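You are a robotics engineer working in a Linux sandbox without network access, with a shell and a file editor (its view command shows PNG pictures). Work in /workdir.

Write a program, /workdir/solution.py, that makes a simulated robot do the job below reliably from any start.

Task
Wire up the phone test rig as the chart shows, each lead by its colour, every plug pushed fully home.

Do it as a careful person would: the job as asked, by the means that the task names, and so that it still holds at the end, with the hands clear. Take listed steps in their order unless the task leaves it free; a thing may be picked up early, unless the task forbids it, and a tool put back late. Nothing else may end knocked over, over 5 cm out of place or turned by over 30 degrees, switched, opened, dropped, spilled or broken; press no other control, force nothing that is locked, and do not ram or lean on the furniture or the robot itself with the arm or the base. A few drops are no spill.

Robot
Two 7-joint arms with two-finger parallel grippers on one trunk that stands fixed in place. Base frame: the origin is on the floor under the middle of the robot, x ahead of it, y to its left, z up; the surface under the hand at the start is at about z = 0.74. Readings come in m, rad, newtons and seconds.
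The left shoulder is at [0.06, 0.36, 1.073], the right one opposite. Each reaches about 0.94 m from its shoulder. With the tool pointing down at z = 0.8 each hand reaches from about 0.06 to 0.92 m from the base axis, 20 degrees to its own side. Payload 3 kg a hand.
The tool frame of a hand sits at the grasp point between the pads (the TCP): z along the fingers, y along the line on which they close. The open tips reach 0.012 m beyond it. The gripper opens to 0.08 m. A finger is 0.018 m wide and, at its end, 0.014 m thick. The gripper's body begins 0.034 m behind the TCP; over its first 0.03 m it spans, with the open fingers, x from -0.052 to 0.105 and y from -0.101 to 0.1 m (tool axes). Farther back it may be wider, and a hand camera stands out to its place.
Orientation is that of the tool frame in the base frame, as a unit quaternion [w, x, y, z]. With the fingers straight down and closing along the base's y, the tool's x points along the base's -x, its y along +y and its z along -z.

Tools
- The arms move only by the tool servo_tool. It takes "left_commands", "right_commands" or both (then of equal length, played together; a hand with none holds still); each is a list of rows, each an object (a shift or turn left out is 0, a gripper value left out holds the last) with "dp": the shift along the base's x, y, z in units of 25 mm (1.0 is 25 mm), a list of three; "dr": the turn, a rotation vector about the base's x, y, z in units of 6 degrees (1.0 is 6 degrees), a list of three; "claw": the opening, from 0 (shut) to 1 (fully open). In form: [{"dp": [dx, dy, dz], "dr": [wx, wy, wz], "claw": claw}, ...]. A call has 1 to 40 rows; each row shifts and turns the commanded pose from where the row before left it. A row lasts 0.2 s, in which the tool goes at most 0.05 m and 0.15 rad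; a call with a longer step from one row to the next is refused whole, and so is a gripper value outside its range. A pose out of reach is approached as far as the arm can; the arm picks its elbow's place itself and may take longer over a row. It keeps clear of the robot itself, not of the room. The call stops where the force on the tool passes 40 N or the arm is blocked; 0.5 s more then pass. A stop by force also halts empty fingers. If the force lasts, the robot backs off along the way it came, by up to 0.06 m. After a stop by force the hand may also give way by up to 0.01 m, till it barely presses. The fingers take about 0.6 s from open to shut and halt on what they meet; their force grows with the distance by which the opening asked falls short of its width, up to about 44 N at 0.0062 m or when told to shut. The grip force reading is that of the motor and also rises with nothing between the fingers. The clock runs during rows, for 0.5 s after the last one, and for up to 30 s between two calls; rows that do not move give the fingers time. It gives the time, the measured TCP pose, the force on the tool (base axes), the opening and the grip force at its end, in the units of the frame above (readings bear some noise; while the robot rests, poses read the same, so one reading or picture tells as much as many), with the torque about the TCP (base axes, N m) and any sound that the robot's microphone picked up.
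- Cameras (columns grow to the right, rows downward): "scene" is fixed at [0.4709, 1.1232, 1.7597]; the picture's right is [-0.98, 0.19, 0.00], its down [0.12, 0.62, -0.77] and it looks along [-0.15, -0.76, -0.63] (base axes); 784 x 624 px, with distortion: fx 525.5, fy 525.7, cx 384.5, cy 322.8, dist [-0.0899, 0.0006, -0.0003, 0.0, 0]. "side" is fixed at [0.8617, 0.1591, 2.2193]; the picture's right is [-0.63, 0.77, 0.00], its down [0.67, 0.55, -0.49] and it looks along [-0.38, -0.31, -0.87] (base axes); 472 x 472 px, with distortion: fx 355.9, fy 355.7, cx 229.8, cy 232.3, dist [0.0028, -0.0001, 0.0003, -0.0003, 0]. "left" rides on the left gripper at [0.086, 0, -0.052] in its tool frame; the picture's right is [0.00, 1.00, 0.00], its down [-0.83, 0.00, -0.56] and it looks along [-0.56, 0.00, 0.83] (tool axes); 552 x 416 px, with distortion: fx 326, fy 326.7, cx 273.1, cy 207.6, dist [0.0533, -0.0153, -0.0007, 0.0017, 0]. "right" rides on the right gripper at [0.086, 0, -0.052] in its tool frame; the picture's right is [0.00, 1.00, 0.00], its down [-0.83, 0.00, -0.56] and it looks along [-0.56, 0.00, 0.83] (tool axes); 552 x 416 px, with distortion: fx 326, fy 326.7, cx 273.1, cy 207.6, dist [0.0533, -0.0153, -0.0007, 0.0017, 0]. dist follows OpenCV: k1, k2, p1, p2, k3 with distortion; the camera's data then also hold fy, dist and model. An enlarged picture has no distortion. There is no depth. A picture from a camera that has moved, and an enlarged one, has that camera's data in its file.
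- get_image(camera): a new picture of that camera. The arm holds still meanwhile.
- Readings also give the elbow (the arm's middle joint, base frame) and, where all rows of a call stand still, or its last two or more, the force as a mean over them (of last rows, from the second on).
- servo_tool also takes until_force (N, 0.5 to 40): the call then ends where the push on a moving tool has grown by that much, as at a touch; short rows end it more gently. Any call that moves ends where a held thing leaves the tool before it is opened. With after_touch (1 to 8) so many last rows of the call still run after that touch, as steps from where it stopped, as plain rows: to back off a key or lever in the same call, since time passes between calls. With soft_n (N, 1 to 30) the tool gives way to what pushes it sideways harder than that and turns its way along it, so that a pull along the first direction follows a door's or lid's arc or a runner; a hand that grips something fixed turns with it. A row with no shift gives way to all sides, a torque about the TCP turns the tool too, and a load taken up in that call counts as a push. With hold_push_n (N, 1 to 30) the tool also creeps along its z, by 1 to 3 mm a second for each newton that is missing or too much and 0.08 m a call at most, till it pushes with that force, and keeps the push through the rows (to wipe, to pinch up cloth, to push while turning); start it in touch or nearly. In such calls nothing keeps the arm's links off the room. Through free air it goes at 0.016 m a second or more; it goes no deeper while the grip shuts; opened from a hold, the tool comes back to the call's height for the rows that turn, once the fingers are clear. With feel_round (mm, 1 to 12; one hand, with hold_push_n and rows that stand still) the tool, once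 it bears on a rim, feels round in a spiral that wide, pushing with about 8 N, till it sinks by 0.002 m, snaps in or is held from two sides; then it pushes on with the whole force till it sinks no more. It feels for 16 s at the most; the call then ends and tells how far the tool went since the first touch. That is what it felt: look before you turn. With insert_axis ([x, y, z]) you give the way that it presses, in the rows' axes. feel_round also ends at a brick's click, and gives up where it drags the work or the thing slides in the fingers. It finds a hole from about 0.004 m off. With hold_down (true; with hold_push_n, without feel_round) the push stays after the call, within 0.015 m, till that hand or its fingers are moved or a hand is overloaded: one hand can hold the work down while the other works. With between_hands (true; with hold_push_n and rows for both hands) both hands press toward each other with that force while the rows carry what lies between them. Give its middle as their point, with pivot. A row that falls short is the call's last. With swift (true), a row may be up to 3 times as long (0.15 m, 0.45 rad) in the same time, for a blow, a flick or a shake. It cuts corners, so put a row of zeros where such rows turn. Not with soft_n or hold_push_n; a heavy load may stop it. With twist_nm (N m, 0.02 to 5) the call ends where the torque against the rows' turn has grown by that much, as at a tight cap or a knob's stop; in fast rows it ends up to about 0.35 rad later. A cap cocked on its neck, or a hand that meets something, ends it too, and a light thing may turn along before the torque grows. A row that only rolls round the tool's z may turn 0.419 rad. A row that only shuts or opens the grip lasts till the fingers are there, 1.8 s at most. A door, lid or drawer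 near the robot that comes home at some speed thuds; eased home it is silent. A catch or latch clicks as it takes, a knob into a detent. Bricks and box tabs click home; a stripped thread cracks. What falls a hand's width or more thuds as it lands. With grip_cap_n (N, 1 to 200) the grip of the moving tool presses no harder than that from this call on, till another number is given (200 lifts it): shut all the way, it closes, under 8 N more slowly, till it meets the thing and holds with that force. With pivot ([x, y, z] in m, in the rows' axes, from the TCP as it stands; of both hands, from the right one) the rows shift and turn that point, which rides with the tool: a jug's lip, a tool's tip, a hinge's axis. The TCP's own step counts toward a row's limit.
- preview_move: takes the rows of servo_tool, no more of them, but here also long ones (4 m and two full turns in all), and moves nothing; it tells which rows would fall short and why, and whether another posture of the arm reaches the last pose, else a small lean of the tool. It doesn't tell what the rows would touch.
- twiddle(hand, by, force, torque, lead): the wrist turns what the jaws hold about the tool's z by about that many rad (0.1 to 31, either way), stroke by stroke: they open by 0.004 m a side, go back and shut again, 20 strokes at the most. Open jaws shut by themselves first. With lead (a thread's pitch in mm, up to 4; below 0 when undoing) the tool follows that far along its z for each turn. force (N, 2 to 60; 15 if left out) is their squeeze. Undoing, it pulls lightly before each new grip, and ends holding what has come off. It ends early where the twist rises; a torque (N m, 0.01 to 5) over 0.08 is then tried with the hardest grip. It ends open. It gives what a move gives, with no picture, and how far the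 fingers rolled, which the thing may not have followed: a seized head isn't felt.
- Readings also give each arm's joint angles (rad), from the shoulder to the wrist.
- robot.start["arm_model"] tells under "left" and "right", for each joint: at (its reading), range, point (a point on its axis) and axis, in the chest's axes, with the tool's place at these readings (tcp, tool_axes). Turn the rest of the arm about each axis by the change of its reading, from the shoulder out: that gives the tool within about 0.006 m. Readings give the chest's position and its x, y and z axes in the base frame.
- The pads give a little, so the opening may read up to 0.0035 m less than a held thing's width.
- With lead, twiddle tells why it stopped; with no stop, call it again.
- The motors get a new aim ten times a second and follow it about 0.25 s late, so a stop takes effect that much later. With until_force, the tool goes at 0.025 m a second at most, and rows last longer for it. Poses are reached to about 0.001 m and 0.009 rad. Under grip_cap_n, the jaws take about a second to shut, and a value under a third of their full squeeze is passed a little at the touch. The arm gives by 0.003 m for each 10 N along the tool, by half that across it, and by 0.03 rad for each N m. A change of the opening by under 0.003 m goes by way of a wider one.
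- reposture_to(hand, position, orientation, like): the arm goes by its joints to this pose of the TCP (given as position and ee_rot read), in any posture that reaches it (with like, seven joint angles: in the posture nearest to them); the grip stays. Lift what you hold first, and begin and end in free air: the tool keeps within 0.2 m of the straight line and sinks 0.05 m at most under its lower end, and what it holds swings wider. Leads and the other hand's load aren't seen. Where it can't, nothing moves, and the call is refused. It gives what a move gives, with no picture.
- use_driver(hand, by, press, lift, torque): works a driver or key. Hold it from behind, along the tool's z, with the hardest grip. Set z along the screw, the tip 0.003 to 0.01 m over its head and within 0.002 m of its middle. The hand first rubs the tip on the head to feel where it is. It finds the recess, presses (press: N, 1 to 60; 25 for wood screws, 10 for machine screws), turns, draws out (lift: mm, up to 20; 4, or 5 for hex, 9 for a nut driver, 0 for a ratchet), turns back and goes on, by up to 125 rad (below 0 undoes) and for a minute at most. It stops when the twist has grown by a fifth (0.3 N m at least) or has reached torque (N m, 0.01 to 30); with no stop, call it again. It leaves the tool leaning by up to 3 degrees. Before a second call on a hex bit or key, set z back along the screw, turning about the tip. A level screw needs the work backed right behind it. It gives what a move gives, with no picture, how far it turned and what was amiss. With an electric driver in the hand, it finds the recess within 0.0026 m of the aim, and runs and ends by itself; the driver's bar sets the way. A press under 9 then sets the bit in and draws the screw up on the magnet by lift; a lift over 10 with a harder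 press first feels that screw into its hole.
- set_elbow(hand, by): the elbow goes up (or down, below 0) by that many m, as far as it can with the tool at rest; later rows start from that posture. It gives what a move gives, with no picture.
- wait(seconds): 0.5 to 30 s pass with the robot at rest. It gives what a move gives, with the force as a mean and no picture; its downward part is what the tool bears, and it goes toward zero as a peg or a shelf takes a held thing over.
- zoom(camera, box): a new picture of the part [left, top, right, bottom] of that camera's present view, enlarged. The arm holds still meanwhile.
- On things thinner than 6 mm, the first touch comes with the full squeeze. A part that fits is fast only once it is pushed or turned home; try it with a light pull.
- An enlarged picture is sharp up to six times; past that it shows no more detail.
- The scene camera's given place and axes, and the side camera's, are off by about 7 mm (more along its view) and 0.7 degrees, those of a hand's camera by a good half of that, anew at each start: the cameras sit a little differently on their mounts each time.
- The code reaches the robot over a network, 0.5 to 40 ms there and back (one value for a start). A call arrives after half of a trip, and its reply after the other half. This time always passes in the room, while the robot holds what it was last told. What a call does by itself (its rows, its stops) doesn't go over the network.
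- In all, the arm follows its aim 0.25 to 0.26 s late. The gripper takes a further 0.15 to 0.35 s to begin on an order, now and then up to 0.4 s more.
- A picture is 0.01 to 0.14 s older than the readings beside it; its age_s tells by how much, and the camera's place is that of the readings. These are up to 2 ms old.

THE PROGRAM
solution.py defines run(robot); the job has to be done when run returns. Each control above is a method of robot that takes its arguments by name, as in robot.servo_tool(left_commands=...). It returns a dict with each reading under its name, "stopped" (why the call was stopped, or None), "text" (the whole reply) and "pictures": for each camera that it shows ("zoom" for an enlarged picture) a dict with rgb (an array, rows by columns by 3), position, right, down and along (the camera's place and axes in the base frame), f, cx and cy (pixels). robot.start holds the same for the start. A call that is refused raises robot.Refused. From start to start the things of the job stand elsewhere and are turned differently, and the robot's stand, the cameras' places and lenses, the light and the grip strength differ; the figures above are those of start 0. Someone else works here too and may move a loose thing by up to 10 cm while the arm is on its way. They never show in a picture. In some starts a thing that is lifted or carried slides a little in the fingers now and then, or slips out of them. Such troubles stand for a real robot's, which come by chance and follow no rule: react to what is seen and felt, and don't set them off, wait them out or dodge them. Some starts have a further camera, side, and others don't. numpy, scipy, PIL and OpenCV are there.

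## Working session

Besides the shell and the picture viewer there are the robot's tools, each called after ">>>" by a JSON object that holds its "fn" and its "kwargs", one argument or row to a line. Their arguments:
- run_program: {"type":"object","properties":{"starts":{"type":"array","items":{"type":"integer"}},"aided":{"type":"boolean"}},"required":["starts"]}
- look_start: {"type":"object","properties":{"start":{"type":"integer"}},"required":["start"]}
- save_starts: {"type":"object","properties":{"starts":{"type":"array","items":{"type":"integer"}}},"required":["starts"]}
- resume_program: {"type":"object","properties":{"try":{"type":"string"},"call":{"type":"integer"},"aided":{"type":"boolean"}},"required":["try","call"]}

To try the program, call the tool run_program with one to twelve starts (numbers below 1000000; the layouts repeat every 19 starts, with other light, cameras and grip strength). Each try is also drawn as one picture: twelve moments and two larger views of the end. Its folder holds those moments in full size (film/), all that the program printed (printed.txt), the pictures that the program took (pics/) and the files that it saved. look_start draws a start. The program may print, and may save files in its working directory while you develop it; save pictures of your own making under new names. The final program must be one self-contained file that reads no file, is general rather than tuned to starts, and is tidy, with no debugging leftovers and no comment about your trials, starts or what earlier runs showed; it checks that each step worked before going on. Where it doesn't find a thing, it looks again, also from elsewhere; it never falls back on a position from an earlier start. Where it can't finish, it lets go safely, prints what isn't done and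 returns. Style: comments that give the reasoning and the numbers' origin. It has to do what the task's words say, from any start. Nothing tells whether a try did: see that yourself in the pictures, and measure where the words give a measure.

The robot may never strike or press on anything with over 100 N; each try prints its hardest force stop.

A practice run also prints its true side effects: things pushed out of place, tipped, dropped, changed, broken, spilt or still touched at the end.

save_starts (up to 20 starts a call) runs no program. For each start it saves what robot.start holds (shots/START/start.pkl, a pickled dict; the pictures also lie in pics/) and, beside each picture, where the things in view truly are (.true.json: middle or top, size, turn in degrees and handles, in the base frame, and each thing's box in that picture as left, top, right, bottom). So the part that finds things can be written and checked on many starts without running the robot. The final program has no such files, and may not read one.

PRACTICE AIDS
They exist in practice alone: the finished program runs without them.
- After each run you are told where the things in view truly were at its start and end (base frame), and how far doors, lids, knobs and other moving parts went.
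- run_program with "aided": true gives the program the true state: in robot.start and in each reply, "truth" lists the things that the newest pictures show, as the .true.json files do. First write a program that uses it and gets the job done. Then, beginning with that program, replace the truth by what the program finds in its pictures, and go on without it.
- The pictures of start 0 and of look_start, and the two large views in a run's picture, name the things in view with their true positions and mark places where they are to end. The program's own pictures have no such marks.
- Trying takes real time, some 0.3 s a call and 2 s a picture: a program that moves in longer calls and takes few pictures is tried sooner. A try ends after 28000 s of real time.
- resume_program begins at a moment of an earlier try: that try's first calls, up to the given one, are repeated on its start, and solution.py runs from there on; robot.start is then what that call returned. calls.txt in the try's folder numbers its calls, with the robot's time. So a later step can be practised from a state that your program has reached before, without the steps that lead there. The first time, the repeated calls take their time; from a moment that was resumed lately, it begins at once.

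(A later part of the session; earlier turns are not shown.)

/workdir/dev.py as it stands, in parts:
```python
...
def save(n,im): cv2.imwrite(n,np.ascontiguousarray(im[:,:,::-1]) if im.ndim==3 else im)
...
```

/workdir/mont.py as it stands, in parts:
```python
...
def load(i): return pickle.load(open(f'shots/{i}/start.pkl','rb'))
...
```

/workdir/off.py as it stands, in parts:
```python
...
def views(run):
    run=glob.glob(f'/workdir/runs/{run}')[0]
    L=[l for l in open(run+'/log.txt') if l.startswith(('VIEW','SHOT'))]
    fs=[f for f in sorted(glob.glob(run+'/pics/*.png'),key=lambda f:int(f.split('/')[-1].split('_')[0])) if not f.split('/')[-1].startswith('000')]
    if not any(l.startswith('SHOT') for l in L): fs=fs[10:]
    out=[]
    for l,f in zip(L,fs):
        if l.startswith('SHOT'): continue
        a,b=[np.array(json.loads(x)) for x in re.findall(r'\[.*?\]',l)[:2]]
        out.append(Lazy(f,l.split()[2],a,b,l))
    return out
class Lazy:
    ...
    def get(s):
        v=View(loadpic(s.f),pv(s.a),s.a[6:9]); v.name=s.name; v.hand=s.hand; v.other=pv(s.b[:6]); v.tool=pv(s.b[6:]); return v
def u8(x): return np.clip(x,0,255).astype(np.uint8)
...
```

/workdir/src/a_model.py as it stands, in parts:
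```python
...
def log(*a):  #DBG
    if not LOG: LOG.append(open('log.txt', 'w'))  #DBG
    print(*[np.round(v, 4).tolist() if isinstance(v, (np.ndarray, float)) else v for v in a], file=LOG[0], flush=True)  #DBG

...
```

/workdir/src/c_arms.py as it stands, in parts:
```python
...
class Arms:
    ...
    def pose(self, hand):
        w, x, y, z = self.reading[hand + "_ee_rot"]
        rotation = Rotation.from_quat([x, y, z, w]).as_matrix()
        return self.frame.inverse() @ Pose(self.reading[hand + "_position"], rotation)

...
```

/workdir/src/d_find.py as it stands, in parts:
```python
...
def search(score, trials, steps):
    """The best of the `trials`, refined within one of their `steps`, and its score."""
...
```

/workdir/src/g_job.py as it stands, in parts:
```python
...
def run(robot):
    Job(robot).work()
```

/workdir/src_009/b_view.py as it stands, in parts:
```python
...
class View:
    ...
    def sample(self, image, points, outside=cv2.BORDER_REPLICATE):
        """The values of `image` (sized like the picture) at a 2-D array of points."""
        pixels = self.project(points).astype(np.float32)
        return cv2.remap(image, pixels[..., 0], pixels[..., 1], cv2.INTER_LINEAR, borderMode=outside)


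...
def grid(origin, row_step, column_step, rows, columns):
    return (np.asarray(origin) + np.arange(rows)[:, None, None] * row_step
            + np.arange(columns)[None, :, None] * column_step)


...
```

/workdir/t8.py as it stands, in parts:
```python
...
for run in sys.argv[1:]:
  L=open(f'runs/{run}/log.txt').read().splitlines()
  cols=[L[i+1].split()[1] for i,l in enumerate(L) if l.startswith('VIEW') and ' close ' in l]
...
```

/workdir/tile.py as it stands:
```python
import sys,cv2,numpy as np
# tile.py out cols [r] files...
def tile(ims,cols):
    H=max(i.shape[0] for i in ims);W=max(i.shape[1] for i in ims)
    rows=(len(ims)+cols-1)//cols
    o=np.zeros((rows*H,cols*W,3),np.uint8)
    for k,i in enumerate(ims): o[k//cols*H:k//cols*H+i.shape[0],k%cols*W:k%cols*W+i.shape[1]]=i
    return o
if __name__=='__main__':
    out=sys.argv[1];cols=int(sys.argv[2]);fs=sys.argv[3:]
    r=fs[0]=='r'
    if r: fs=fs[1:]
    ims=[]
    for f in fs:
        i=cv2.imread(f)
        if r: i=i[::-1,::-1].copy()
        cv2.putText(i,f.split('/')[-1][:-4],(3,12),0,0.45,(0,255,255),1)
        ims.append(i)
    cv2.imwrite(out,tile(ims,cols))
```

>>> {"fn": "run_program", "kwargs": {
  "starts": [1,2,3,6,9,10]
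}}

```text
start 1: the program ran to its end; ended at 1042 s after 466 calls; force stops 1, the hardest at 40 N; side effects: none; picture: runs/010_start1/film.png
truly, at the start (base frame, m): black test lead middle [0.568, 0.457, 0.742]; black plug middle [0.686, 0.497, 0.745], turned -81.0 degrees; black plug middle [0.693, 0.455, 0.745], turned -81.0 degrees; red test lead middle [0.501, 0.352, 0.742]; red plug middle [0.623, 0.375, 0.745], turned -89.0 degrees; red plug middle [0.624, 0.333, 0.745], turned -89.0 degrees; yellow test lead middle [0.553, 0.225, 0.743]; yellow plug middle [0.657, 0.295, 0.745], turned -67.0 degrees; yellow plug middle [0.676, 0.25, 0.745], turned -68.0 degrees; green test lead middle [0.545, 0.258, 0.745]; green plug middle [0.643, 0.181, 0.746], turned 56.0 degrees; green plug middle [0.614, 0.164, 0.745], turned 30.0 degrees; blue test lead middle [0.542, 0.005, 0.743]; blue plug middle [0.642, 0.075, 0.746], turned -64.0 degrees; blue plug middle [0.661, 0.038, 0.746], turned -64.0 degrees; pink test lead middle [0.552, -0.041, 0.743]
truly, at the end (base frame, m): black test lead middle [0.652, 0.309, 0.764]; black plug middle [0.753, 0.444, 0.776], turned -90.0 degrees; black plug middle [0.752, 0.185, 0.776], turned -90.0 degrees; red test lead middle [0.632, 0.366, 0.757]; red plug middle [0.752, 0.406, 0.776], turned -90.0 degrees; red plug middle [0.752, 0.333, 0.776], turned -90.0 degrees; yellow test lead middle [0.636, 0.221, 0.758]; yellow plug middle [0.753, 0.295, 0.776], turned -90.0 degrees; yellow plug middle [0.752, 0.147, 0.776], turned -90.0 degrees; green test lead middle [0.636, 0.186, 0.758]; green plug middle [0.753, 0.257, 0.776], turned -90.0 degrees; green plug middle [0.752, 0.109, 0.776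], turned -90.0 degrees; blue test lead middle [0.635, 0.0, 0.758]; blue plug middle [0.751, 0.071, 0.776], turned -90.0 degrees; blue plug middle [0.751, -0.073, 0.776], turned -90.0 degrees; pink test lead middle [0.637, -0.038, 0.76]
18 plugged

start 2: the program ran to its end; ended at 919 s after 414 calls; force stops 0; side effects: none; picture: runs/010_start2/film.png
truly, at the start (base frame, m): black test lead middle [0.451, 0.348, 0.742]; black plug middle [0.571, 0.314, 0.745], turned -116.0 degrees; black plug middle [0.552, 0.276, 0.745], turned -116.0 degrees; red test lead middle [0.492, 0.264, 0.742]; red plug middle [0.609, 0.224, 0.745], turned -119.0 degrees; red plug middle [0.589, 0.187, 0.745], turned -119.0 degrees; yellow test lead middle [0.547, 0.089, 0.742]; yellow plug middle [0.666, 0.126, 0.745], turned -83.0 degrees; yellow plug middle [0.672, 0.085, 0.745], turned -83.0 degrees; green test lead middle [0.481, -0.049, 0.745]; green plug middle [0.576, 0.035, 0.746], turned -57.0 degrees; green plug middle [0.594, -0.004, 0.746], turned -57.0 degrees; blue test lead middle [0.54, -0.056, 0.743]; blue plug middle [0.663, -0.057, 0.746], turned -100.0 degrees; blue plug middle [0.656, -0.098, 0.746], turned -99.0 degrees; pink test lead middle [0.485, -0.162, 0.742]
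truly, at the end (base frame, m): black test lead middle [0.601, 0.166, 0.763]; black plug middle [0.703, 0.294, 0.776], turned -90.0 degrees; black plug middle [0.702, 0.035, 0.776], turned -90.0 degrees; red test lead middle [0.582, 0.217, 0.758]; red plug middle [0.703, 0.256, 0.776], turned -90.0 degrees; red plug middle [0.702, 0.183, 0.776], turned -90.0 degrees; yellow test lead middle [0.586, 0.071, 0.758]; yellow plug middle [0.702, 0.145, 0.776], turned -90.0 degrees; yellow plug middle [0.702, -0.003, 0.776], turned -90.0 degrees; green test lead middle [0.645, 0.008, 0.769]; green plug middle [0.702, 0.107, 0.776], turned -90.0 degrees; green plug middle [0.675, 0.098, 0.745], turned 6.0 degrees; blue test lead middle [0.62, -0.104, 0.769]; blue plug middle [0.701, -0.079, 0.776], turned -90.0 degrees; blue plug middle [0.701, -0.223, 0.776], turned -91.0 degrees; pink test lead middle [0.585, -0.188, 0.759]
17 plugged

start 3: the program ran to its end; ended at 1911 s after 864 calls; force stops 0; side effects: none; picture: runs/010_start3/film.png
truly, at the start (base frame, m): black test lead middle [0.344, 0.182, 0.742]; black plug middle [0.466, 0.202, 0.745], turned -90.0 degrees; black plug middle [0.466, 0.16, 0.745], turned -90.0 degrees; red test lead middle [0.484, 0.297, 0.742]; red plug middle [0.602, 0.256, 0.745], turned -119.0 degrees; red plug middle [0.581, 0.219, 0.745], turned -119.0 degrees; yellow test lead middle [0.431, 0.078, 0.742]; yellow plug middle [0.547, 0.127, 0.745], turned -76.0 degrees; yellow plug middle [0.554, 0.086, 0.745], turned -77.0 degrees; green test lead middle [0.42, 0.01, 0.742]; green plug middle [0.54, 0.038, 0.745], turned -86.0 degrees; green plug middle [0.545, -0.004, 0.745], turned -91.0 degrees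; blue test lead middle [0.502, -0.13, 0.746]; blue plug middle [0.607, -0.068, 0.746], turned -72.0 degrees; blue plug middle [0.62, -0.108, 0.746], turned -72.0 degrees; pink test lead middle [0.414, -0.115, 0.742]
truly, at the end (base frame, m): black test lead middle [0.551, 0.164, 0.763]; black plug middle [0.653, 0.294, 0.776], turned -90.0 degrees; black plug middle [0.652, 0.035, 0.776], turned -90.0 degrees; red test lead middle [0.532, 0.218, 0.757]; red plug middle [0.653, 0.256, 0.776], turned -90.0 degrees; red plug middle [0.652, 0.183, 0.776], turned -90.0 degrees; yellow test lead middle [0.536, 0.072, 0.758]; yellow plug middle [0.653, 0.145, 0.776], turned -90.0 degrees; yellow plug middle [0.652, -0.003, 0.776], turned -90.0 degrees; green test lead middle [0.537, 0.032, 0.755]; green plug middle [0.652, 0.107, 0.776], turned -90.0 degrees; green plug middle [0.652, -0.041, 0.776], turned -90.0 degrees; blue test lead middle [0.466, -0.121, 0.744]; blue plug middle [0.542, -0.037, 0.746], turned -73.0 degrees; blue plug middle [0.606, -0.111, 0.746], turned -78.0 degrees; pink test lead middle [0.535, -0.188, 0.757]
16 plugged

start 6: the program ran to its end; ended at 2377 s after 1201 calls; force stops 3, the hardest at 40 N; side effects: none; picture: runs/010_start6/film.png
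truly, at the start (base frame, m): black test lead middle [0.418, 0.422, 0.742]; black plug middle [0.531, 0.372, 0.745], turned -123.0 degrees; black plug middle [0.508, 0.337, 0.745], turned -123.0 degrees; red test lead middle [0.426, 0.285, 0.742]; red plug middle [0.549, 0.27, 0.745], turned -107.0 degrees; red plug middle [0.537, 0.23, 0.745], turned -107.0 degrees; yellow test lead middle [0.496, 0.251, 0.747]; yellow plug middle [0.62, 0.253, 0.746], turned -102.0 degrees; yellow plug middle [0.611, 0.212, 0.745], turned -102.0 degrees; green test lead middle [0.479, 0.147, 0.742]; green plug middle [0.603, 0.157, 0.745], turned -95.0 degrees; green plug middle [0.599, 0.115, 0.745], turned -95.0 degrees; blue test lead middle [0.455, -0.066, 0.743]; blue plug middle [0.569, -0.015, 0.746], turned -71.0 degrees; blue plug middle [0.577, -0.061, 0.746], turned -82.0 degrees; pink test lead middle [0.456, -0.103, 0.743]
truly, at the end (base frame, m): black test lead middle [0.553, 0.204, 0.767]; black plug middle [0.653, 0.344, 0.776], turned -89.0 degrees; black plug middle [0.652, 0.085, 0.776], turned -90.0 degrees; red test lead middle [0.532, 0.269, 0.759]; red plug middle [0.652, 0.306, 0.776], turned -90.0 degrees; red plug middle [0.653, 0.233, 0.776], turned -90.0 degrees; yellow test lead middle [0.508, 0.196, 0.751]; yellow plug middle [0.652, 0.195, 0.776], turned -90.0 degrees; yellow plug middle [0.59, 0.146, 0.746], turned -98.0 degrees; green test lead middle [0.559, 0.088, 0.775]; green plug middle [0.652, 0.157, 0.776], turned -90.0 degrees; green plug middle [0.652, 0.009, 0.776], turned -90.0 degrees; blue test lead middle [0.421, -0.172, 0.744]; blue plug middle [0.446, -0.061, 0.746], turned -38.0 degrees; blue plug middle [0.534, -0.092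, 0.746], turned -53.0 degrees; pink test lead middle [0.535, -0.139, 0.76]
14 plugged

start 9: the program ran to its end; ended at 1250 s after 573 calls; force stops 1, the hardest at 40 N; side effects: none; picture: runs/010_start9/film.png
truly, at the start (base frame, m): black test lead middle [0.592, 0.417, 0.742]; black plug middle [0.706, 0.368, 0.745], turned -123.0 degrees; black plug middle [0.683, 0.333, 0.745], turned -123.0 degrees; red test lead middle [0.528, 0.275, 0.742]; red plug middle [0.653, 0.27, 0.745], turned -102.0 degrees; red plug middle [0.644, 0.229, 0.745], turned -102.0 degrees; yellow test lead middle [0.56, 0.13, 0.742]; yellow plug middle [0.68, 0.165, 0.745], turned -84.0 degrees; yellow plug middle [0.684, 0.123, 0.745], turned -84.0 degrees; green test lead middle [0.54, 0.029, 0.742]; green plug middle [0.656, 0.074, 0.745], turned -79.0 degrees; green plug middle [0.664, 0.032, 0.745], turned -79.0 degrees; blue test lead middle [0.579, -0.067, 0.743]; blue plug middle [0.689, -0.016, 0.746], turned -70.0 degrees; blue plug middle [0.699, -0.042, 0.746], turned -75.0 degrees; pink test lead middle [0.548, -0.124, 0.743]
truly, at the end (base frame, m): black test lead middle [0.652, 0.206, 0.765]; black plug middle [0.752, 0.344, 0.776], turned -90.0 degrees; black plug middle [0.752, 0.085, 0.776], turned -90.0 degrees; red test lead middle [0.632, 0.267, 0.758]; red plug middle [0.753, 0.306, 0.776], turned -90.0 degrees; red plug middle [0.752, 0.233, 0.776], turned -90.0 degrees; yellow test lead middle [0.635, 0.121, 0.758]; yellow plug middle [0.753, 0.195, 0.776], turned -90.0 degrees; yellow plug middle [0.752, 0.047, 0.776], turned -90.0 degrees; green test lead middle [0.649, 0.048, 0.759]; green plug middle [0.753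, 0.157, 0.776], turned -90.0 degrees; green plug middle [0.752, 0.009, 0.776], turned -89.0 degrees; blue test lead middle [0.637, -0.097, 0.754]; blue plug middle [0.751, -0.029, 0.776], turned -90.0 degrees; blue plug middle [0.751, -0.174, 0.775], turned -88.0 degrees; pink test lead middle [0.638, -0.137, 0.761]
18 plugged

start 10: the program ran to its end; ended at 1716 s after 856 calls; force stops 5, the hardest at 40 N; side effects: none; picture: runs/010_start10/film.png
truly, at the start (base frame, m): black test lead middle [0.547, 0.261, 0.742]; black plug middle [0.655, 0.323, 0.745], turned -70.0 degrees; black plug middle [0.67, 0.283, 0.745], turned -70.0 degrees; red test lead middle [0.463, 0.184, 0.742]; red plug middle [0.586, 0.2, 0.745], turned -92.0 degrees; red plug middle [0.584, 0.158, 0.745], turned -92.0 degrees; yellow test lead middle [0.489, 0.091, 0.743]; yellow plug middle [0.614, 0.101, 0.745], turned -98.0 degrees; yellow plug middle [0.608, 0.059, 0.745], turned -93.0 degrees; green test lead middle [0.561, 0.051, 0.742]; green plug middle [0.671, 0.072, 0.745], turned -100.0 degrees; green plug middle [0.693, 0.024, 0.745], turned -94.0 degrees; blue test lead middle [0.599, -0.039, 0.742]; blue plug middle [0.719, -0.009, 0.746], turned -86.0 degrees; blue plug middle [0.722, -0.051, 0.746], turned -86.0 degrees; pink test lead middle [0.532, -0.18, 0.742]
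truly, at the end (base frame, m): black test lead middle [0.651, 0.161, 0.764]; black plug middle [0.752, 0.294, 0.776], turned -90.0 degrees; black plug middle [0.752, 0.035, 0.776], turned -90.0 degrees; red test lead middle [0.632, 0.216, 0.758]; red plug middle [0.753, 0.256, 0.776], turned -90.0 degrees; red plug middle [0.753, 0.183, 0.776], turned -90.0 degrees; yellow test lead middle [0.636, 0.062, 0.757]; yellow plug middle [0.752, 0.145, 0.776], turned -90.0 degrees; yellow plug middle [0.752, -0.003, 0.776], turned -90.0 degrees; green test lead middle [0.637, 0.045, 0.759]; green plug middle [0.752, 0.107, 0.776], turned -90.0 degrees; green plug middle [0.752, -0.041, 0.776], turned -90.0 degrees; blue test lead middle [0.638, -0.167, 0.761]; blue plug middle [0.751, -0.079, 0.776], turned -90.0 degrees; blue plug middle [0.751, -0.223, 0.776], turned -90.0 degrees; pink test lead middle [0.635, -0.19, 0.758]
17 plugged
```

```bash
cd /workdir && cat > summ.py <<'E'
import sys,glob,re
# summ.py run [start] : one line per start, one token per attempt; troubles abbreviated
for d in sorted(glob.glob('runs/%s_start%s'%(sys.argv[1],sys.argv[2] if len(sys.argv)>2 else '*'))):
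    L=open(d+'/log.txt').read().splitlines()
    out='';last=None
    for l in L:
        w=l.split()
        if l.startswith('====='):
            if w[1]!=last: out+='\n  %s@%d:'%(w[1],float(w[3]))
            else: out+=' |'
            last=w[1]
        elif l.startswith('CLOSE'): m=re.search(r'grip (None|\((?:np.float\d+\()?([\d.]+))',l); out+=' g'+(m.group(2) or '-')
        elif l.startswith('PULL'): out+=' P%.0f'%float(w[2])
        elif l.startswith('INSERT'): out+=' OK' if 'snap' in l else ' no(%s)'%re.search(r'off \[([^,]*)',l).group(1)
        elif l.startswith('FOUND') and l.endswith('[]'): out+=' unseen'
        elif l.startswith('HOLD') and float(w[1])<0.2: out+=' q%.2f'%float(w[1])
        elif l.startswith(('TROUBLE','NOTE')):
            t=' '.join(w[1:]); t=re.sub(r'hand stopped in row \d+ \((\w)\w+ hand\): the ',r'stop \1 ',t); t=re.sub(r'\b(the|plug|fingers|on|to|something)\b ?','',t)
            out+=' <'+t[:34].strip()+'>'
        elif l.startswith('   .') and re.search(r' (pop|thud|crack)',l) and not out.endswith('!'): out+=' '+re.search(r' (pop|thud|crack)',l).group(1)+'!'
        elif l.startswith('   .') and 'limit' in l and not out.endswith('40N'): out+=' 40N'
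    lines=[x for x in out.split('\n') if x and (len(sys.argv)>3 or not re.fullmatch(r'\s*\w+@\d+:( g[\d.]+ OK( \|)?)+',x))]
    print('##',d.split('/')[1],open(d+'/printed.txt').read().strip()[-200:]); print('\n'.join(lines))
E
python3 summ.py 010
```

```text
## 010_start1 18 plugged
  green@216: g42.0 P12 | g0.3 OK | g0.0 OK
  black@341: g0.5 OK | g- P6 | g13.2 P2 | g1.8 OK
  pink@735: g2.1 OK | g9.5 P7 <missed pink cable> | g10.7 P4 40N | g13.4 P4 | g3.5 OK
  white@902: g0.6 OK | g13.6 P4 | g0.0 OK
## 010_start10 17 plugged
  black@313: g0.1 OK | g27.6 P13 | g12.6 P3 | g5.0 OK
  purple@556: <pink lies purple>
  purple@642: g0.5 OK | g8.2 P8 <right stop r held thing left tool;> | g3.9 OK
  blue@754: <blue was not there a closer look> | g12.5 P4 | g0.1 OK | g- P6 40N | g8.9 P2 | g0.0 OK
  white@957: g8.0 P6 | g0.0 OK | unseen P4 | g- P4 | unseen P5 | unseen P6 | unseen P6 40N | unseen P8 | unseen P7 | unseen P8 | unseen P8 | unseen P7 40N <right stop r force tool changed by> | unseen P7 | unseen P7 | unseen P8 40N | unseen P8 | unseen P8 40N | unseen P8
## 010_start2 17 plugged
  green@206: <blue lies green>
  blue@207: g0.0 OK | g- P2 | g0.2 OK
  green@313: g3.4 OK | g- <green cable cannot be reached> | g- <green cable cannot be reached> | g- <green cable cannot be reached> | g- <green cable cannot be reached>
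  purple@562: <pink lies purple>
  green@801: g- <green cable cannot be reached> | g- <green cable cannot be reached> | g- <green cable cannot be reached> | g- <green cable cannot be reached> | g- <green cable cannot be reached> | g- <green cable cannot be reached> | g- <green cable cannot be reached> | g- <green cable cannot be reached> | g- <green cable cannot be reached> | g- <green cable cannot be reached> | g- <green cable cannot be reached> | g- <green cable cannot be reached>
## 010_start3 16 plugged
  orange@401: g0.6 OK | g5.8 P2 <missed orange cable> | g4.2 no(-1.6) OK
  blue@625: g2.0 no(-15.7) no(-18.2) no(-19.0) <blue did not snap into FIXTURE UAR> | P2 <missed blue cable> | g0.4 no(-21.0) no(-19.3) no(-19.9) <blue did not snap into FIXTURE UAR> | P2 <missed blue cable>
  pink@887: <blue lies pink>
  blue@888: P2 <missed blue cable> | P2 <missed blue cable> | g0.0 no(-19.3) no(-24.3) no(-22.5) <blue did not snap into FIXTURE UAR> | P2 <missed blue cable>
  white@1146: g2.4 no(-41.2) no(-41.7) OK | g11.6 P2 <missed white cable> | g11.3 P2 <missed white cable> | g11.4 P3 <missed white cable> | g11.7 P2 <missed white cable>
  blue@1323: P2 <missed blue cable> | P2 <missed blue cable> | g1.8 no(-19.7) no(-24.7) no(-22.3) <blue did not snap into FIXTURE UAR> | P2 <missed blue cable>
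  white@1506: g13.0 P2 <missed white cable> | g11.6 P3 <missed white cable> | g11.6 P2 | g8.1 <landed 0.010 m too high>
  blue@1599: P3 <missed blue cable> | P3 <missed blue cable> | g0.2 no(-19.0) no(-18.5) no(-14.7) <blue did not snap into FIXTURE UAR> | P2 <missed blue cable>
  white@1792: P4 <missed white cable> | P3 | g3.2 OK
## 010_start6 14 plugged
  red@35: <yellow lies red>
  yellow@49: g1.8 OK | g5.9 P13 <left stop l force tool changed by> | g9.2 P11 | g1.8 <left stop l force tool changed by> | P5 40N
  red@208: g5.0 P2 40N | g0.2 OK | g12.8 P4 | g1.4 no(-2.3) OK
  green@384: g1.7 <landed 0.008 m too high> | P13 <missed green cable> | g0.8 OK | g2.3 OK
  orange@605: <purple lies orange>
  orange@693: g0.0 OK | g4.3 <landed 0.012 m too high> | P5 | <right stop r arm was blocked (arm> | g2.2 <closed 0.0001 m orange>
  blue@805: <pink lies blue>
  pink@808: g0.0 no(-17.3) no(-36.5) no(-36.4) <pink did not snap into FIXTURE AUD> | P13 <missed pink cable> | g0.5 no(-3.5) OK | g0.4 OK
  blue@1034: g0.9 no(-47.4) no(-43.3) no(-46.1) <blue did not snap into FIXTURE UAR> | P2 <missed blue cable> | g0.9 no(-43.1) no(-43.7) no(-44.3) <blue did not snap into FIXTURE UAR> | P2 <missed blue cable>
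  white@1273: g0.2 OK | g1.4 no(-4.6) OK
  yellow@1383: unseen <yellow cable cannot be reached> | unseen <yellow cable cannot be reached> | unseen <yellow cable cannot be reached> | unseen <yellow cable cannot be reached>
  orange@1411: P5 | g- P6 | g- P7 <landed 0.086 m too high> | <right stop r arm was blocked (arm>
  blue@1513: <right stop r arm was blocked (arm> | P3 <missed blue cable> | g2.0 no(-46.5) no(-37.5) no(-43.3) <blue did not snap into FIXTURE UAR> | P2 <missed blue cable>
  yellow@1665: unseen P17 | unseen P5 | unseen P16 <missed yellow cable> | unseen P14 <missed yellow cable>
  orange@1799: unseen P7 40N | g- P7 | g- P6 | g- P5
  blue@1945: P4 <missed blue cable> | P3 <missed blue cable> | <blue was not there a closer look> | P3 <missed blue cable>
  yellow@2027: unseen <yellow cable cannot be reached> | unseen P10 <missed yellow cable> | g- P15 | g12.2 <left stop l force tool changed by>
  orange@2146: <right stop r arm was blocked (arm> | g- P5 | unseen P7 <missed orange cable> | unseen P9
  blue@2253: P3 | g0.0 <closed 0.0001 m blue> | g0.0 <closed 0.0000 m blue> | P2
## 010_start9 18 plugged
  red@34: g0.2 OK | g2.0 <landed 0.009 m too high> | P2 | g1.3 OK
  black@316: g0.1 OK | g- P5 | g3.9 OK
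  purple@533: g0.0 OK | g10.7 P2 <missed purple cable> 40N <caught while rising> | g0.0 OK
  blue@653: g30.7 P3 | g0.0 OK | g1.5 OK
  pink@767: g41.3 P9 <missed pink cable> | g40.6 P10 <missed pink cable> | g41.5 P12 <missed pink cable> | g41.3 P12 <missed pink cable>
  pink@947: g48.2 P4 | g0.0 OK | g9.8 P12 | g5.9 <landed 0.009 m too high> | g8.7 P7 | g1.5 <right stop r force tool changed by> | P5 | g2.2 OK
```

```bash
cd /workdir && cat > lg.py <<'E'
import sys,re
# lg.py run_start t0 t1 [all]: log lines of the working hand between two times
L=open('runs/%s/log.txt'%sys.argv[1]).read().splitlines(); t=0; prev=None
for i,l in enumerate(L):
    w=l.split()
    if l.startswith('   .'): t=float(w[2])
    if not float(sys.argv[2])<=t<=float(sys.argv[3]): continue
    if l.startswith('   .'):
        if prev==w[1] and len(sys.argv)<5: continue
        prev=w[1]
        l=re.sub(r'stopped in row (\d+) \((\w)\w+ hand\): ',r'STOP\1\2 ',l); l=l.replace('the force on the tool changed by as much as was asked; the commanded pose now lies on the hand','touch')
        if len(sys.argv)<5: l=re.sub(r'q \[.*?\]','',l)
        print(l[5:].replace(', ',' ')[:170])
    elif l.startswith('VIEW'): print('VIEW',w[1],l.split(']')[-1][:30])
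    else: print(l.replace(', ',' ')[:170])
E
python3 lg.py 010_start3 655 716
```

```text
274 655.1 r [-0.0408 -0.3732 0.0491] e [-7.6 0.1 2.6] F [-0.5 0.5 -0.4] w 0.0147   
275 656.2 r [-0.0385 -0.3741 0.05] e [-5.3 -0.8 3.5] F [0.3 1.1 -0.3] w 0.0147   
276 657.4 r [-0.0376 -0.3741 0.0511] e [-4.4 -0.8 4.6] F [-0.1 0.2 -0.5] w 0.0147   
277 658.5 r [-0.0365 -0.3742 0.05] e [-3.3 -0.9 3.5] F [0.3 -1.3 -0.5] w 0.0147   
278 671.1 r [-0.0331 -0.3753 0.0511] e [0.1 -2.0 4.6] F [0.3 -0.4 0.5] w 0.0147   
INSERT FIXTURE UART right 18 off [-15.7 -2.2 5.6] drift [-0.2 -0.3 0.7] [] 671.1
279 673.0 r [-0.0576 -0.3744 0.05] e [0.5 1.0 -1.1] F [-0.3 -0.2 0.7] w 0.0147   
280 675.0 r [-0.0778 -0.3728 0.0745] e [0.4 0.2 -0.3] F [0.3 0.1 0.4] w 0.0147   
VIEW 281_zoom  side blue uart -0.00021 0.000
HOLD 0.4341 [-0.2 0.0 0.1] -0.4775 0.0147
282 679.4 r [-0.0392 -0.3735 0.0468] e [-6.1 -0.2 0.5] F [0.4 0.1 -0.2] w 0.0147   
283 680.7 r [-0.0374 -0.3734 0.0493] e [-4.3 -0.1 3.0] F [-0.6 -0.4 -0.2] w 0.0147   
284 681.7 r [-0.0373 -0.3735 0.0491] e [-4.2 -0.2 2.8] F [0.6 0.3 0.3] w 0.0147   
285 683.0 r [-0.0354 -0.3738 0.0491] e [-2.3 -0.5 2.8] F [0.5 0.3 -0.7] w 0.0147   
286 695.5 r [-0.0354 -0.3737 0.0491] e [-2.3 -0.4 2.8] F [-0.6 0.2 -0.1] w 0.0147   
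INSERT FIXTURE UART right 18 off [-18.2 -0.6 3.6] drift [-0.2 -0.3 0.7] [] 695.5
287 697.7 r [-0.0603 -0.3738 0.0496] e [0.1 -0.0 0.5] F [1.0 -0.7 -0.2] w 0.0147   
288 699.6 r [-0.0781 -0.3732 0.0751] e [0.0 -0.2 0.5] F [0.5 -0.3 -0.4] w 0.0147   
VIEW 289_zoom  side blue uart -0.00032 0.000
HOLD 0.4318 [-0.2 -0.0 -0.3] 0.0 0.0147
290 703.9 r [-0.0408 -0.3732 0.0474] e [-7.8 0.1 0.8] F [0.1 -0.4 0.0] w 0.0147   
291 705.8 r [-0.0375 -0.3738 0.0478] e [-4.5 -0.5 1.2] F [0.4 0.0 0.0] w 0.0147   
292 707.5 r [-0.0374 -0.3736 0.049] e [-4.4 -0.3 2.4] F [-0.1 -0.6 -0.5] w 0.0147   
293 708.9 r [-0.0359 -0.3742 0.0497] e [-2.9 -0.9 3.1] F [0.3 0.1 0.0] w 0.0147   
```

```bash
cd /workdir && python3 lg.py 010_start3 625 659 all | cut -c1-160 | grep -v "^[0-9]* [0-9.]* l" | tail -22;  python3 lg.py 010_start3 650 654 all | cut -c1-160|tail -3; python3 lg.py 010_start6 1060 1070 all | cut -c1-160 | tail -7; python3 - <<'E'
import pickle,glob
s=pickle.load(open(glob.glob('/workdir/shots/0/start.pkl')[0],'rb'))
print([j['range'] for j in s['arm_model']['right']['joints']] if isinstance(s['arm_model']['right'],dict) and 'joints' in s['arm_model']['right'] else str(s['arm_model']['right'])[:900])
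E
```

```text
259 627.4 r [-0.091 -0.4753 0.1481] e [28.4 -72.9 -39.4] F [-0.2 -0.5 0.6] w 0.0801 q [-2.4 -0.6 2.7 1.8 -2.9 -0.6 0.1]  
VIEW 260_right  over
FOUND blue [(0.78 [-0.046 -0.402] 18 'uart') (0.72 [-0.059 -0.362] 18 'uart')]
261 630.7 r [-0.1141 -0.3996 0.0788] e [14.1 -37.4 -18.7] F [-0.1 -0.0 -0.3] w 0.0801 q [-2.1 -0.8 2.5 1.8 -2.5 -0.6 0.0]  
VIEW 262_zoom  close -0.0586 -0.3622 0.0650 
CLOSE blue 0.7454 [-0.0586 -0.3625] 17.3873 FIXTURE UART grip (np.float64(2.0) np.float64(0.0275) 27 20) False
263 634.3 r [-0.0529 -0.3816 0.0806] e [7.4 -17.8 -9.4] F [-0.1 -0.4 0.2] w 0.027 q [-2.4 -0.8 2.6 1.6 -2.3 -0.6 -0.7]  
264 635.7 r [-0.056 -0.3729 0.0509] e [4.3 -9.0 -4.4] F [0.2 -0.4 -0.7] w 0.027 q [-2.4 -0.9 2.6 1.6 -2.3 -0.5 -0.7]  
265 636.8 r [-0.0588 -0.3675 0.0521] e [1.5 -3.6 -3.2] F [-0.5 -0.2 -0.1] w 0.027 q [-2.3 -0.9 2.6 1.6 -2.3 -0.5 -0.7]  
266 638.0 r [-0.0594 -0.366 0.0546] e [1.0 -2.1 -0.7] F [0.4 -0.3 -0.1] w 0.027 q [-2.3 -0.9 2.6 1.6 -2.3 -0.5 -0.7]  
267 639.1 r [-0.0594 -0.3651 0.0544] e [1.0 -1.2 -0.9] F [0.1 -0.8 0.3] w 0.027 q [-2.3 -0.9 2.6 1.6 -2.3 -0.5 -0.7]  
268 641.5 r [-0.0604 -0.3642 0.0208] e [-0.0 -0.3 -0.5] F [-0.4 0.1 0.9] w 0.027 q [-2.4 -0.9 2.6 1.6 -2.2 -0.5 -0.7]  
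269 642.8 r [-0.0605 -0.364 0.0156] e [-0.1 -0.1 0.3] F [0.4 0.2 0.0] w 0.027 q [-2.4 -1.0 2.6 1.5 -2.2 -0.5 -0.7]  
270 644.4 r [-0.0605 -0.3639 0.0158] e [-0.1 -0.0 0.5] F [1.3 -0.6 -0.3] w 0.0147 q [-2.4 -1.0 2.6 1.5 -2.2 -0.5 -0.7]  
271 649.6 r [-0.0768 -0.3732 0.08] e [0.4 -0.2 0.2] F [0.0 -0.4 0.0] w 0.0147 q [-2.2 -0.9 2.5 1.6 -2.5 -0.6 0.1]  
272 650.7 r [-0.0773 -0.3733 0.0751] e [-0.1 -0.3 0.3] F [-0.4 -0.6 0.2] w 0.0147 q [-2.2 -0.9 2.5 1.6 -2.5 -0.6 0.1]  
VIEW 273_zoom  side blue uart -0.00115 0.000
HOLD 0.4382 [1.0 -0.0 0.0] 0.0 0.0147
274 655.1 r [-0.0408 -0.3732 0.0491] e [-7.6 0.1 2.6] F [-0.5 0.5 -0.4] w 0.0147 q [-2.4 -1.0 2.7 1.3 -2.9 -0.6 0.4]  
275 656.2 r [-0.0385 -0.3741 0.05] e [-5.3 -0.8 3.5] F [0.3 1.1 -0.3] w 0.0147 q [-2.4 -1.0 2.7 1.3 -2.8 -0.6 0.4]  
276 657.4 r [-0.0376 -0.3741 0.0511] e [-4.4 -0.8 4.6] F [-0.1 0.2 -0.5] w 0.0147 q [-2.4 -1.0 2.7 1.3 -2.8 -0.6 0.4]  
277 658.5 r [-0.0365 -0.3742 0.05] e [-3.3 -0.9 3.5] F [0.3 -1.3 -0.5] w 0.0147 q [-2.4 -1.0 2.7 1.3 -2.8 -0.6 0.4]  
272 650.7 l [-0.0752 -0.1788 0.1449] e [-0.2 -4.7 -0.0] F [0.0 -0.7 0.4] w 0.0182 q [-0.8 0.8 1.1 2.2 -0.5 0.5 -1.0]  
VIEW 273_zoom  side blue uart -0.00115 0.000
HOLD 0.4382 [1.0 -0.0 0.0] 0.0 0.0147
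499 1062.3 r [-0.0815 -0.3733 0.0765] e [-44.7 -0.4 31.7] F [0.1 -0.1 -0.3] w 0.0144 q [-2.2 -0.9 2.7 1.4 -2.8 -0.6 0.4]  
500 1063.2 r [-0.0781 -0.3741 0.0752] e [-41.3 -1.2 30.4] F [-0.8 0.0 0.5] w 0.0144 q [-2.2 -0.9 2.7 1.4 -2.8 -0.6 0.4]  
501 1064.2 r [-0.0744 -0.3736 0.0729] e [-37.6 -0.7 28.1] F [0.4 0.2 0.0] w 0.0144 q [-2.2 -0.9 2.7 1.4 -2.8 -0.6 0.4]  
502 1065.1 r [-0.0723 -0.3739 0.0727] e [-35.5 -1.0 27.9] F [0.1 0.9 -0.5] w 0.0144 q [-2.2 -0.9 2.7 1.4 -2.8 -0.6 0.4]  
{'at': [0.15429, -0.14853, 0.09111, 2.12756, 0.01466, 1.16187, 0.23876], 'range': [[-2.86234, 2.86234], [-1.72788, 1.72788], [-2.86234, 2.86234], [0.10472, 3.03687], [-2.86234, 2.86234], [-0.57596, 3.12414], [-3.64774, 2.07694]], 'point': [[0.06, -0.36, 0.0], [0.06, -0.36, 0.0], [0.0138, -0.3672, 0.3125], [0.0929, -0.3473, 0.3247], [0.4669, -0.2551, 0.2477], [0.4669, -0.2551, 0.2477], [0.5524, -0.2343, 0.1407]], 'axis': [[0.0, 0.0, 1.0], [-0.1537, 0.9881, 0.0], [-0.1462, -0.0227, 0.989], [-0.242, 0.9702, -0.0135], [0.8916, 0.2168, -0.3976], [-0.2363, 0.9717, 0.0], [0.0, 0.0, -1.0]], 'slides': [False, False, False, False, False, False, False], 'tcp': [0.5524, -0.2343, 0.0407], 'tool_axes': [[-1.0, 0.0001, 0.0], [0.0001, 1.0, 0.0], [0.0, 0.0, -1.0]]}
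```

```bash
cd /workdir && cat > qs.py <<'E'
import sys,re,glob,json,numpy as np
for d in sorted(glob.glob('runs/%s_*'%sys.argv[1])):
    Q={'l':[],'r':[]}
    for l in open(d+'/log.txt'):
        if l.startswith('   .'):
            w=l.split(); a=[json.loads(x) for x in re.findall(r'\[.*?\]',l)[:4]]
            Q[w[3]].append([float(w[2])]+a[0]+a[3])
    for h in Q:
        q=np.array(Q[h]); q=q[q[:,0]>30]
        bad=np.where((np.abs(q[:,8])>2.2)|(q[:,9]<-.3))[0]
        print(d[5:],h,'min',q[:,4:].min(0),'max',q[:,4:].max(0),'bad from',q[bad[0],0] if len(bad) else None,len(bad))
E
python3 qs.py 010; grep "^   \. [0-9]* [0-9.]* r" runs/010_start3/log.txt | awk '$3>385 && $3<475' | sed -e 's/e \[[^]]*\] F \[[^]]*\]//' -e 's/, / /g' | cut -c6-110 | awk 'NR%2'
```

```text
010_start1 l min [-1.3  0.2  0.4  1.3 -1.6 -0.1 -3.2] max [ 0.1  1.   1.1  2.7 -0.1  0.9 -1. ] bad from None 0
010_start1 r min [-0.8  0.3  0.   0.4 -1.4 -0.  -3.1] max [ 0.6  1.4  0.9  2.5  0.2  1.  -0.9] bad from None 0
010_start10 l min [-1.   0.3 -0.6  0.3 -1.7  0.1 -3.2] max [ 1.   1.5  1.   2.5  1.2  1.2 -1. ] bad from None 0
010_start10 r min [-1.1  0.1 -0.3  1.4 -1.4  0.  -3.3] max [ 0.3  1.   1.1  2.7  0.5  0.8 -0.9] bad from None 0
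010_start2 l min [-1.1  0.3  0.5  0.9 -2.1  0.1 -3. ] max [ 0.4  1.3  1.3  2.6 -0.1  1.  -0.7] bad from None 0
010_start2 r min [-1.1  0.1 -0.3  1.6 -1.3 -0.3 -3.5] max [ 0.7  0.8  1.   2.8  0.9  0.8 -1.1] bad from None 0
010_start3 l min [-1.6  0.2  0.7  1.2 -2.1  0.  -2.4] max [ 0.4  1.2  1.5  2.7 -0.1  0.9 -0.4] bad from None 0
010_start3 r min [-2.9 -1.1 -0.8  1.3 -2.9 -0.6 -3.4] max [0.9 0.6 2.9 3.  1.1 0.8 0.8] bad from 417.0 572
010_start6 l min [-1.7  0.  -0.8  0.5 -2.9 -0.6 -3.3] max [0.8 1.4 1.6 2.9 0.3 0.9 0.2] bad from 334.8 23
010_start6 r min [-2.9 -1.1 -0.6  1.3 -2.9 -0.6 -3.7] max [0.9 0.7 2.9 3.  1.5 0.9 1. ] bad from 626.3 479
010_start9 l min [-1.2  0.2  0.2  0.4 -1.7 -0.  -3.2] max [ 0.6  1.4  1.1  2.6  0.2  1.1 -0.9] bad from None 0
010_start9 r min [-1.   0.2  0.   1.1 -1.6  0.  -3.5] max [ 0.4  1.   1.   2.7  0.5  0.9 -1. ] bad from None 0
163 386.4 r [-0.075 -0.1991 0.145]  w 0.0801 q [0.8 0.6 -0.1 1.8 0.9 0.6 -1.6]  
171 409.7 r [-0.2275 -0.6516 0.0979]  w 0.0801 q [0.0 0.1 0.0 2.9 0.1 -0.1 -3.2]  
174 413.5 r [-0.1624 -0.6533 0.0563]  w 0.0206 q [-0.2 0.4 0.1 2.7 -0.2 -0.3 -3.2]  
176 417.0 r [-0.1626 -0.6535 0.02]  w 0.0206 q [-0.1 0.5 0.1 2.7 -0.2 -0.4 -3.3]  
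178 419.6 r [-0.1625 -0.6531 0.0184]  w 0.0206 q [-0.1 0.5 0.1 2.7 -0.2 -0.4 -3.3]  
180 431.9 r [-0.0819 -0.7715 0.1037]  w 0.0101 q [-0.7 0.4 0.3 2.5 -0.4 0.0 -3.1]  
183 438.6 r [-0.0329 -0.7722 0.0483]  w 0.0101 q [-0.5 0.6 0.2 2.3 -0.5 -0.0 -3.0]  
185 443.8 r [-0.0193 -0.772 0.049]  w 0.0185 q [-0.5 0.6 0.2 2.2 -0.5 0.0 -3.0]  
187 448.6 r [-0.1196 -0.6096 0.1876]  w 0.0799 q [-0.6 -0.0 0.7 2.6 -0.0 0.3 -3.0]  
191 457.0 r [-0.1994 -0.6212 0.0893]  w 0.013 q [-0.9 0.2 0.9 2.7 -0.5 0.4 -3.2]  
193 460.8 r [-0.1999 -0.6226 0.0181]  w 0.013 q [-0.6 0.5 0.5 2.6 -0.9 0.2 -2.8]  
195 463.2 r [-0.2001 -0.6223 0.017]  w 0.013 q [-0.6 0.5 0.5 2.6 -1.0 0.2 -2.8]  
197 466.1 r [-0.2 -0.6223 0.0175]  w 0.008 q [-0.6 0.5 0.5 2.6 -0.9 0.2 -2.8]  
199 472.0 r [-0.1198 -0.6104 0.1868]  w 0.0796 q [-1.0 -0.0 1.1 2.6 0.0 0.3 -3.1]  
```

```bash
cd /workdir && f(){ grep "^   \. [0-9]* [0-9.]* $2" runs/$1/log.txt | awk -v a=$3 -v b=$4 '$3>a && $3<b' | sed -e 's/e \[[^]]*\] F \[[^]]*\]//' -e 's/w 0[.0-9]* //' -e 's/, / /g' | cut -c6-90 | awk -v n=$5 'NR%n==0'; }; f 010_start3 r 472 628 3; echo; f 010_start6 r 610 700 3; echo;  f 010_start6 l 310 420 4
```

```text
204 479.4 r [-0.1957 -0.6076 0.0574]  q [-2.9 -0.4 2.7 2.7 -1.0 -0.4 -2.6]  
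207 482.8 r [-0.1749 -0.6094 0.0557]  q [-2.7 -0.5 2.5 2.5 -1.4 -0.5 -2.4]  
210 487.9 r [-0.1724 -0.6093 0.019]  q [-2.8 -0.6 2.6 2.5 -1.2 -0.6 -2.6]  
213 498.6 r [-0.0814 -0.6312 0.078]  q [-2.5 -0.7 2.3 2.1 -1.8 -0.5 -1.2]  
217 505.8 r [-0.0311 -0.6305 0.0468]  q [-2.8 -0.9 2.6 1.6 -2.4 -0.6 -0.5]  
220 526.5 r [-0.0196 -0.6307 0.0476]  q [-2.8 -0.9 2.7 1.6 -2.5 -0.6 -0.4]  
224 536.0 r [-0.095 -0.6971 0.0922]  q [-2.8 -0.6 2.5 2.0 -2.2 -0.5 -0.9]  
228 541.8 r [-0.0286 -0.6977 0.0543]  q [-2.8 -0.8 2.5 1.8 -1.9 -0.5 -1.2]  
231 546.6 r [-0.0286 -0.698 0.0219]  q [-2.9 -0.9 2.5 1.8 -1.8 -0.5 -1.3]  
234 556.0 r [-0.0807 -0.7335 0.0809]  q [-2.8 -0.7 2.4 2.1 -1.8 -0.5 -1.4]  
238 581.4 r [-0.0197 -0.7345 0.0484]  q [-2.8 -0.9 2.4 1.8 -1.9 -0.6 -1.2] snap 
241 588.8 r [-0.1175 -0.657 0.1862]  q [-2.8 -0.3 2.7 2.0 -2.9 -0.6 -0.3]  
246 596.1 r [-0.0507 -0.6625 0.0553]  q [-2.9 -0.7 2.6 2.0 -2.0 -0.4 -1.3]  
249 601.4 r [-0.0504 -0.6625 0.0161]  q [-2.8 -0.8 2.5 2.0 -1.6 -0.5 -1.6]  
253 614.8 r [-0.0363 -0.5934 0.0477]  q [-2.5 -0.8 2.4 1.9 -1.8 -0.5 -1.0]  
256 620.7 r [-0.0267 -0.5934 0.0495]  q [-2.5 -0.9 2.3 1.8 -1.9 -0.6 -0.8] snap stopp
259 627.4 r [-0.091 -0.4753 0.1481]  q [-2.4 -0.6 2.7 1.8 -2.9 -0.6 0.1]  

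292 619.2 r [-0.1699 -0.6194 0.0908]  q [-0.4 0.3 0.3 2.6 -1.2 -0.1 -2.6]  
295 622.8 r [-0.1686 -0.616 0.0545]  q [0.2 0.4 -0.2 2.6 -1.0 -0.3 -2.7]  
298 627.6 r [-0.1696 -0.618 0.0154]  q [0.3 0.6 -0.3 2.6 -0.8 -0.4 -2.7]  
301 638.3 r [-0.0812 -0.5933 0.0773]  q [0.0 0.4 0.0 2.4 -1.1 0.0 -2.0]  
305 645.4 r [-0.0304 -0.5933 0.047]  q [-0.1 0.6 0.2 2.2 -0.9 0.2 -2.2]  
308 653.3 r [-0.0209 -0.5925 0.0479]  q [-0.2 0.6 0.3 2.1 -0.8 0.2 -2.3]  
312 661.0 r [-0.1375 -0.6834 0.0971]  q [-0.4 0.3 0.3 2.6 -0.8 0.1 -2.5]  
316 665.6 r [-0.072 -0.6821 0.0555]  q [0.0 0.5 -0.1 2.3 -1.2 0.1 -1.6]  
319 670.8 r [-0.0717 -0.6815 0.0148]  q [0.1 0.6 -0.2 2.2 -1.3 0.0 -1.4]  
323 683.0 r [-0.0343 -0.7335 0.0456]  q [-0.4 0.6 0.2 2.2 -1.0 0.0 -2.4]  
326 693.2 r [-0.0345 -0.7338 0.0902]  q [-0.6 0.5 0.4 2.3 -0.9 0.2 -2.5]  

161 320.1 l [-0.2741 -0.024 0.0168]  q [-1.1 0.6 0.9 2.7 -1.5 0.4 -2.5]  
167 334.8 l [-0.2322 -0.0892 0.0899]  q [-0.4 0.3 0.5 2.5 -2.5 -0.2 -1.4]  
171 341.3 l [-0.232 -0.0893 0.0161]  q [-0.6 0.6 0.5 2.4 -2.5 0.0 -1.5]  
176 360.1 l [-0.0379 -0.1115 0.0462]  q [0.6 0.9 -0.5 1.6 -2.5 -0.6 -0.2]  
180 384.7 l [-0.0212 -0.1094 0.0655]  q [0.4 0.8 -0.2 1.5 -2.9 -0.6 0.0]  
186 392.2 l [-0.0627 -0.18 0.0483]  q [0.6 0.7 -0.3 1.9 -2.6 -0.2 -0.3]  
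190 398.0 l [-0.0671 -0.183 0.0237]  q [0.6 0.7 -0.3 1.9 -2.4 -0.1 -0.4]  stopped in 
195 412.0 l [-0.1052 -0.1763 0.0925]  q [0.1 0.4 0.2 2.4 -0.7 0.2 -2.3]  
199 416.7 l [-0.104 -0.1773 0.0523]  q [0.2 0.5 0.0 2.3 -0.8 0.1 -2.1]  
```

```bash
cd /workdir && python3 lg.py 010_start3 455 468 | cut -c1-140; grep -h -B3 "missed" runs/010_start*/log.txt | grep "^   \." | awk '{print $7,$9,$(NF>25?18:18),$17}' | head -0;  python3 - <<'E'
import re,glob,json
for f in sorted(glob.glob('/workdir/runs/010_*/log.txt')):
    L=open(f).read().splitlines(); o=[]
    for i,l in enumerate(L):
        if l.startswith('PULL'):
            for j in range(i+1,min(i+14,len(L))):
                if L[j].startswith('   .') and L[j].split()[3]==L[i+1].split()[3]:
                    w=float(re.search(r' w (\S+)',L[j]).group(1))
                    if w<0.009:
                        z=json.loads(re.findall(r'\[.*?\]',L[j])[0])[2]; z0=json.loads(re.findall(r'\[.*?\]',l)[0])[2]
                        o.append('%.1f/%.1f'%((z-z0)*1e3,w*1e3)+('!' if 'limit' in L[j] else '')); break
    print(f[14:26],' '.join(o[:24]))
E
```

```text
191 457.0 r [-0.1994 -0.6212 0.0893] e [0.8 0.9 -0.7] F [0.2 0.5 0.4] w 0.013   
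192 458.4 r [-0.1996 -0.6222 0.0507] e [0.6 -0.1 -0.3] F [-0.2 -0.1 0.4] w 0.013   
193 460.8 r [-0.1999 -0.6226 0.0181] e [0.3 -0.5 1.1] F [-0.5 -0.0 0.2] w 0.013   
194 462.1 r [-0.2001 -0.6223 0.0167] e [0.1 -0.2 5.7] F [-1.4 -0.8 3.3] w 0.013   STOP4r the force on the tool changed by as much as was ask
195 463.2 r [-0.2001 -0.6223 0.017] e [0.0 0.0 -0.2] F [0.5 0.5 2.3] w 0.013   
196 464.6 r [-0.2 -0.6223 0.0173] e [0.1 -0.0 0.1] F [-0.7 0.1 0.2] w 0.0   
TROUBLE the fingers missed the orange cable
197 466.1 r [-0.2 -0.6223 0.0175] e [0.1 -0.0 0.3] F [-0.0 0.2 0.6] w 0.008   
010_start1/l 3.0/2.8 -0.8/2.6 -0.9/2.6 3.1/0.1 -0.5/8.0! -0.9/2.5 -0.8/2.8
010_start10/ 0.0/2.8 -0.5/2.6 3.7/2.0 -0.6/2.9 1.0/3.0 -0.7/2.8 -0.7/2.7 -0.6/2.4 -0.6/2.8 0.5/2.6 0.7/3.4 0.0/2.8 -0.8/2.8 -0.7/3.0 0.6/3.1 -0.6/2.7 -0.3/2.5! -0.5/3.0 -0.3/2.9 -0.8/2.8 -0.4/2.9 -0.7/7.9! 0.0/2.7
010_start2/l -0.6/3.1
010_start3/l 4.3/0.0 34.9/0.0 34.1/0.0 33.2/0.3 36.8/0.0 32.6/0.1 11.0/0.1 5.5/0.0 4.1/0.1 6.2/0.1 43.8/0.0 41.4/0.0 18.8/0.0 8.0/0.1 5.0/0.2 3.8/2.7 32.1/0.0 28.8/0.0 14.3/0.1 16.4/0.0 2.6/3.7
010_start6/l 4.2/3.0 0.3/3.1 0.4/3.0 0.2/3.1 3.2/0.0 -0.6/2.8 46.5/0.2 29.8/0.0 32.4/0.0 0.7/3.2 -0.6/2.8 61.0/0.1 31.1/0.0 3.8/2.4 0.4/2.7 3.4/0.0 3.1/0.0 -0.5/7.2! 0.5/2.4 0.5/2.9 -0.6/2.8 24.4/0.0 17.0/0.0 28.5/0.0
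010_start9/l -0.7/2.9 -0.8/2.9 -0.8/0.0 -0.9/2.8 3.1/0.1 3.0/0.0 3.2/0.0 3.1/0.0 -1.0/2.6 -0.8/2.7 -0.8/2.8 -0.8/2.7
```

```bash
cd /workdir && cat > sh.py <<'E'
from off import *
# sh.py run_start:t[:t...] ... : the last overview (or close map with c) before each time, with the logged plans drawn
ims=[]
for spec in sys.argv[1:]:
  run,*ts=spec.split(':')
  L=open(f'runs/{run}/log.txt').read().splitlines()
  V=views(run); idx=[i for i,l in enumerate(L) if l.startswith('VIEW')]
  T=[];t=0
  for l in L:
      if l.startswith('   .'): t=float(l.split()[2])
      T.append(t)
  for tt in ts:
    kind='close' if tt.endswith('c') else 'side' if tt.endswith('s') else 'over'; tt=float(tt.rstrip('cs'))
    c=[(i,v) for i,v in zip(idx,V) if v.tag.startswith(kind)]
    i,l=([x for x in c if T[x[0]]>=tt] or c[-1:])[0]
    v=l.get()
    if kind=='side':
        im=cv2.resize(u8(v.rgb*1.15),(400,300),interpolation=cv2.INTER_AREA)
    else:
        cy=v.pose.p[1]; s=0.001; x0=0.02; 
        if kind=='close': cen=np.array(l.tag.split()[1:3],float); s=0.0004; x0=cen[0]+0.06; cy=cen[1]
        im=u8(v.sample(v.rgb,grid([x0,cy+200*s,0.005],-s*X,-s*Y,300,400),cv2.BORDER_CONSTANT)*1.15)
        px=lambda p:(int((cy-p[1])/s+200),int((x0-p[0])/s))
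        for j in range(i+1,len(L)):
            if L[j].startswith('====='): break
            if L[j].startswith('PULL'):
                a,b=[json.loads(x) for x in re.findall(r'\[.*?\]',L[j])]
                cv2.arrowedLine(im,px(a),px(b),(255,0,255),1,tipLength=.1); cv2.circle(im,px(a),4,(255,0,255),1)
            if L[j].startswith('CLOSE'):
                cv2.circle(im,px(json.loads(re.findall(r'\[.*?\]',L[j])[0])),3,(0,255,255),1)
    cv2.putText(im,'%s t%d'%(run[4:],T[i]),(2,296),0,.45,(255,255,0),1); ims.append(im)
save('v/a.png',tile(ims,min(4,len(ims))))
E
rm v/a.png; python3 sh.py 010_start3:447 010_start9:767:790:947:1030 010_start1:775 010_start2:310:352:900 010_start10:957:1025:1060:1700 010_start6:85:120:208
```

```text
(no output)
```

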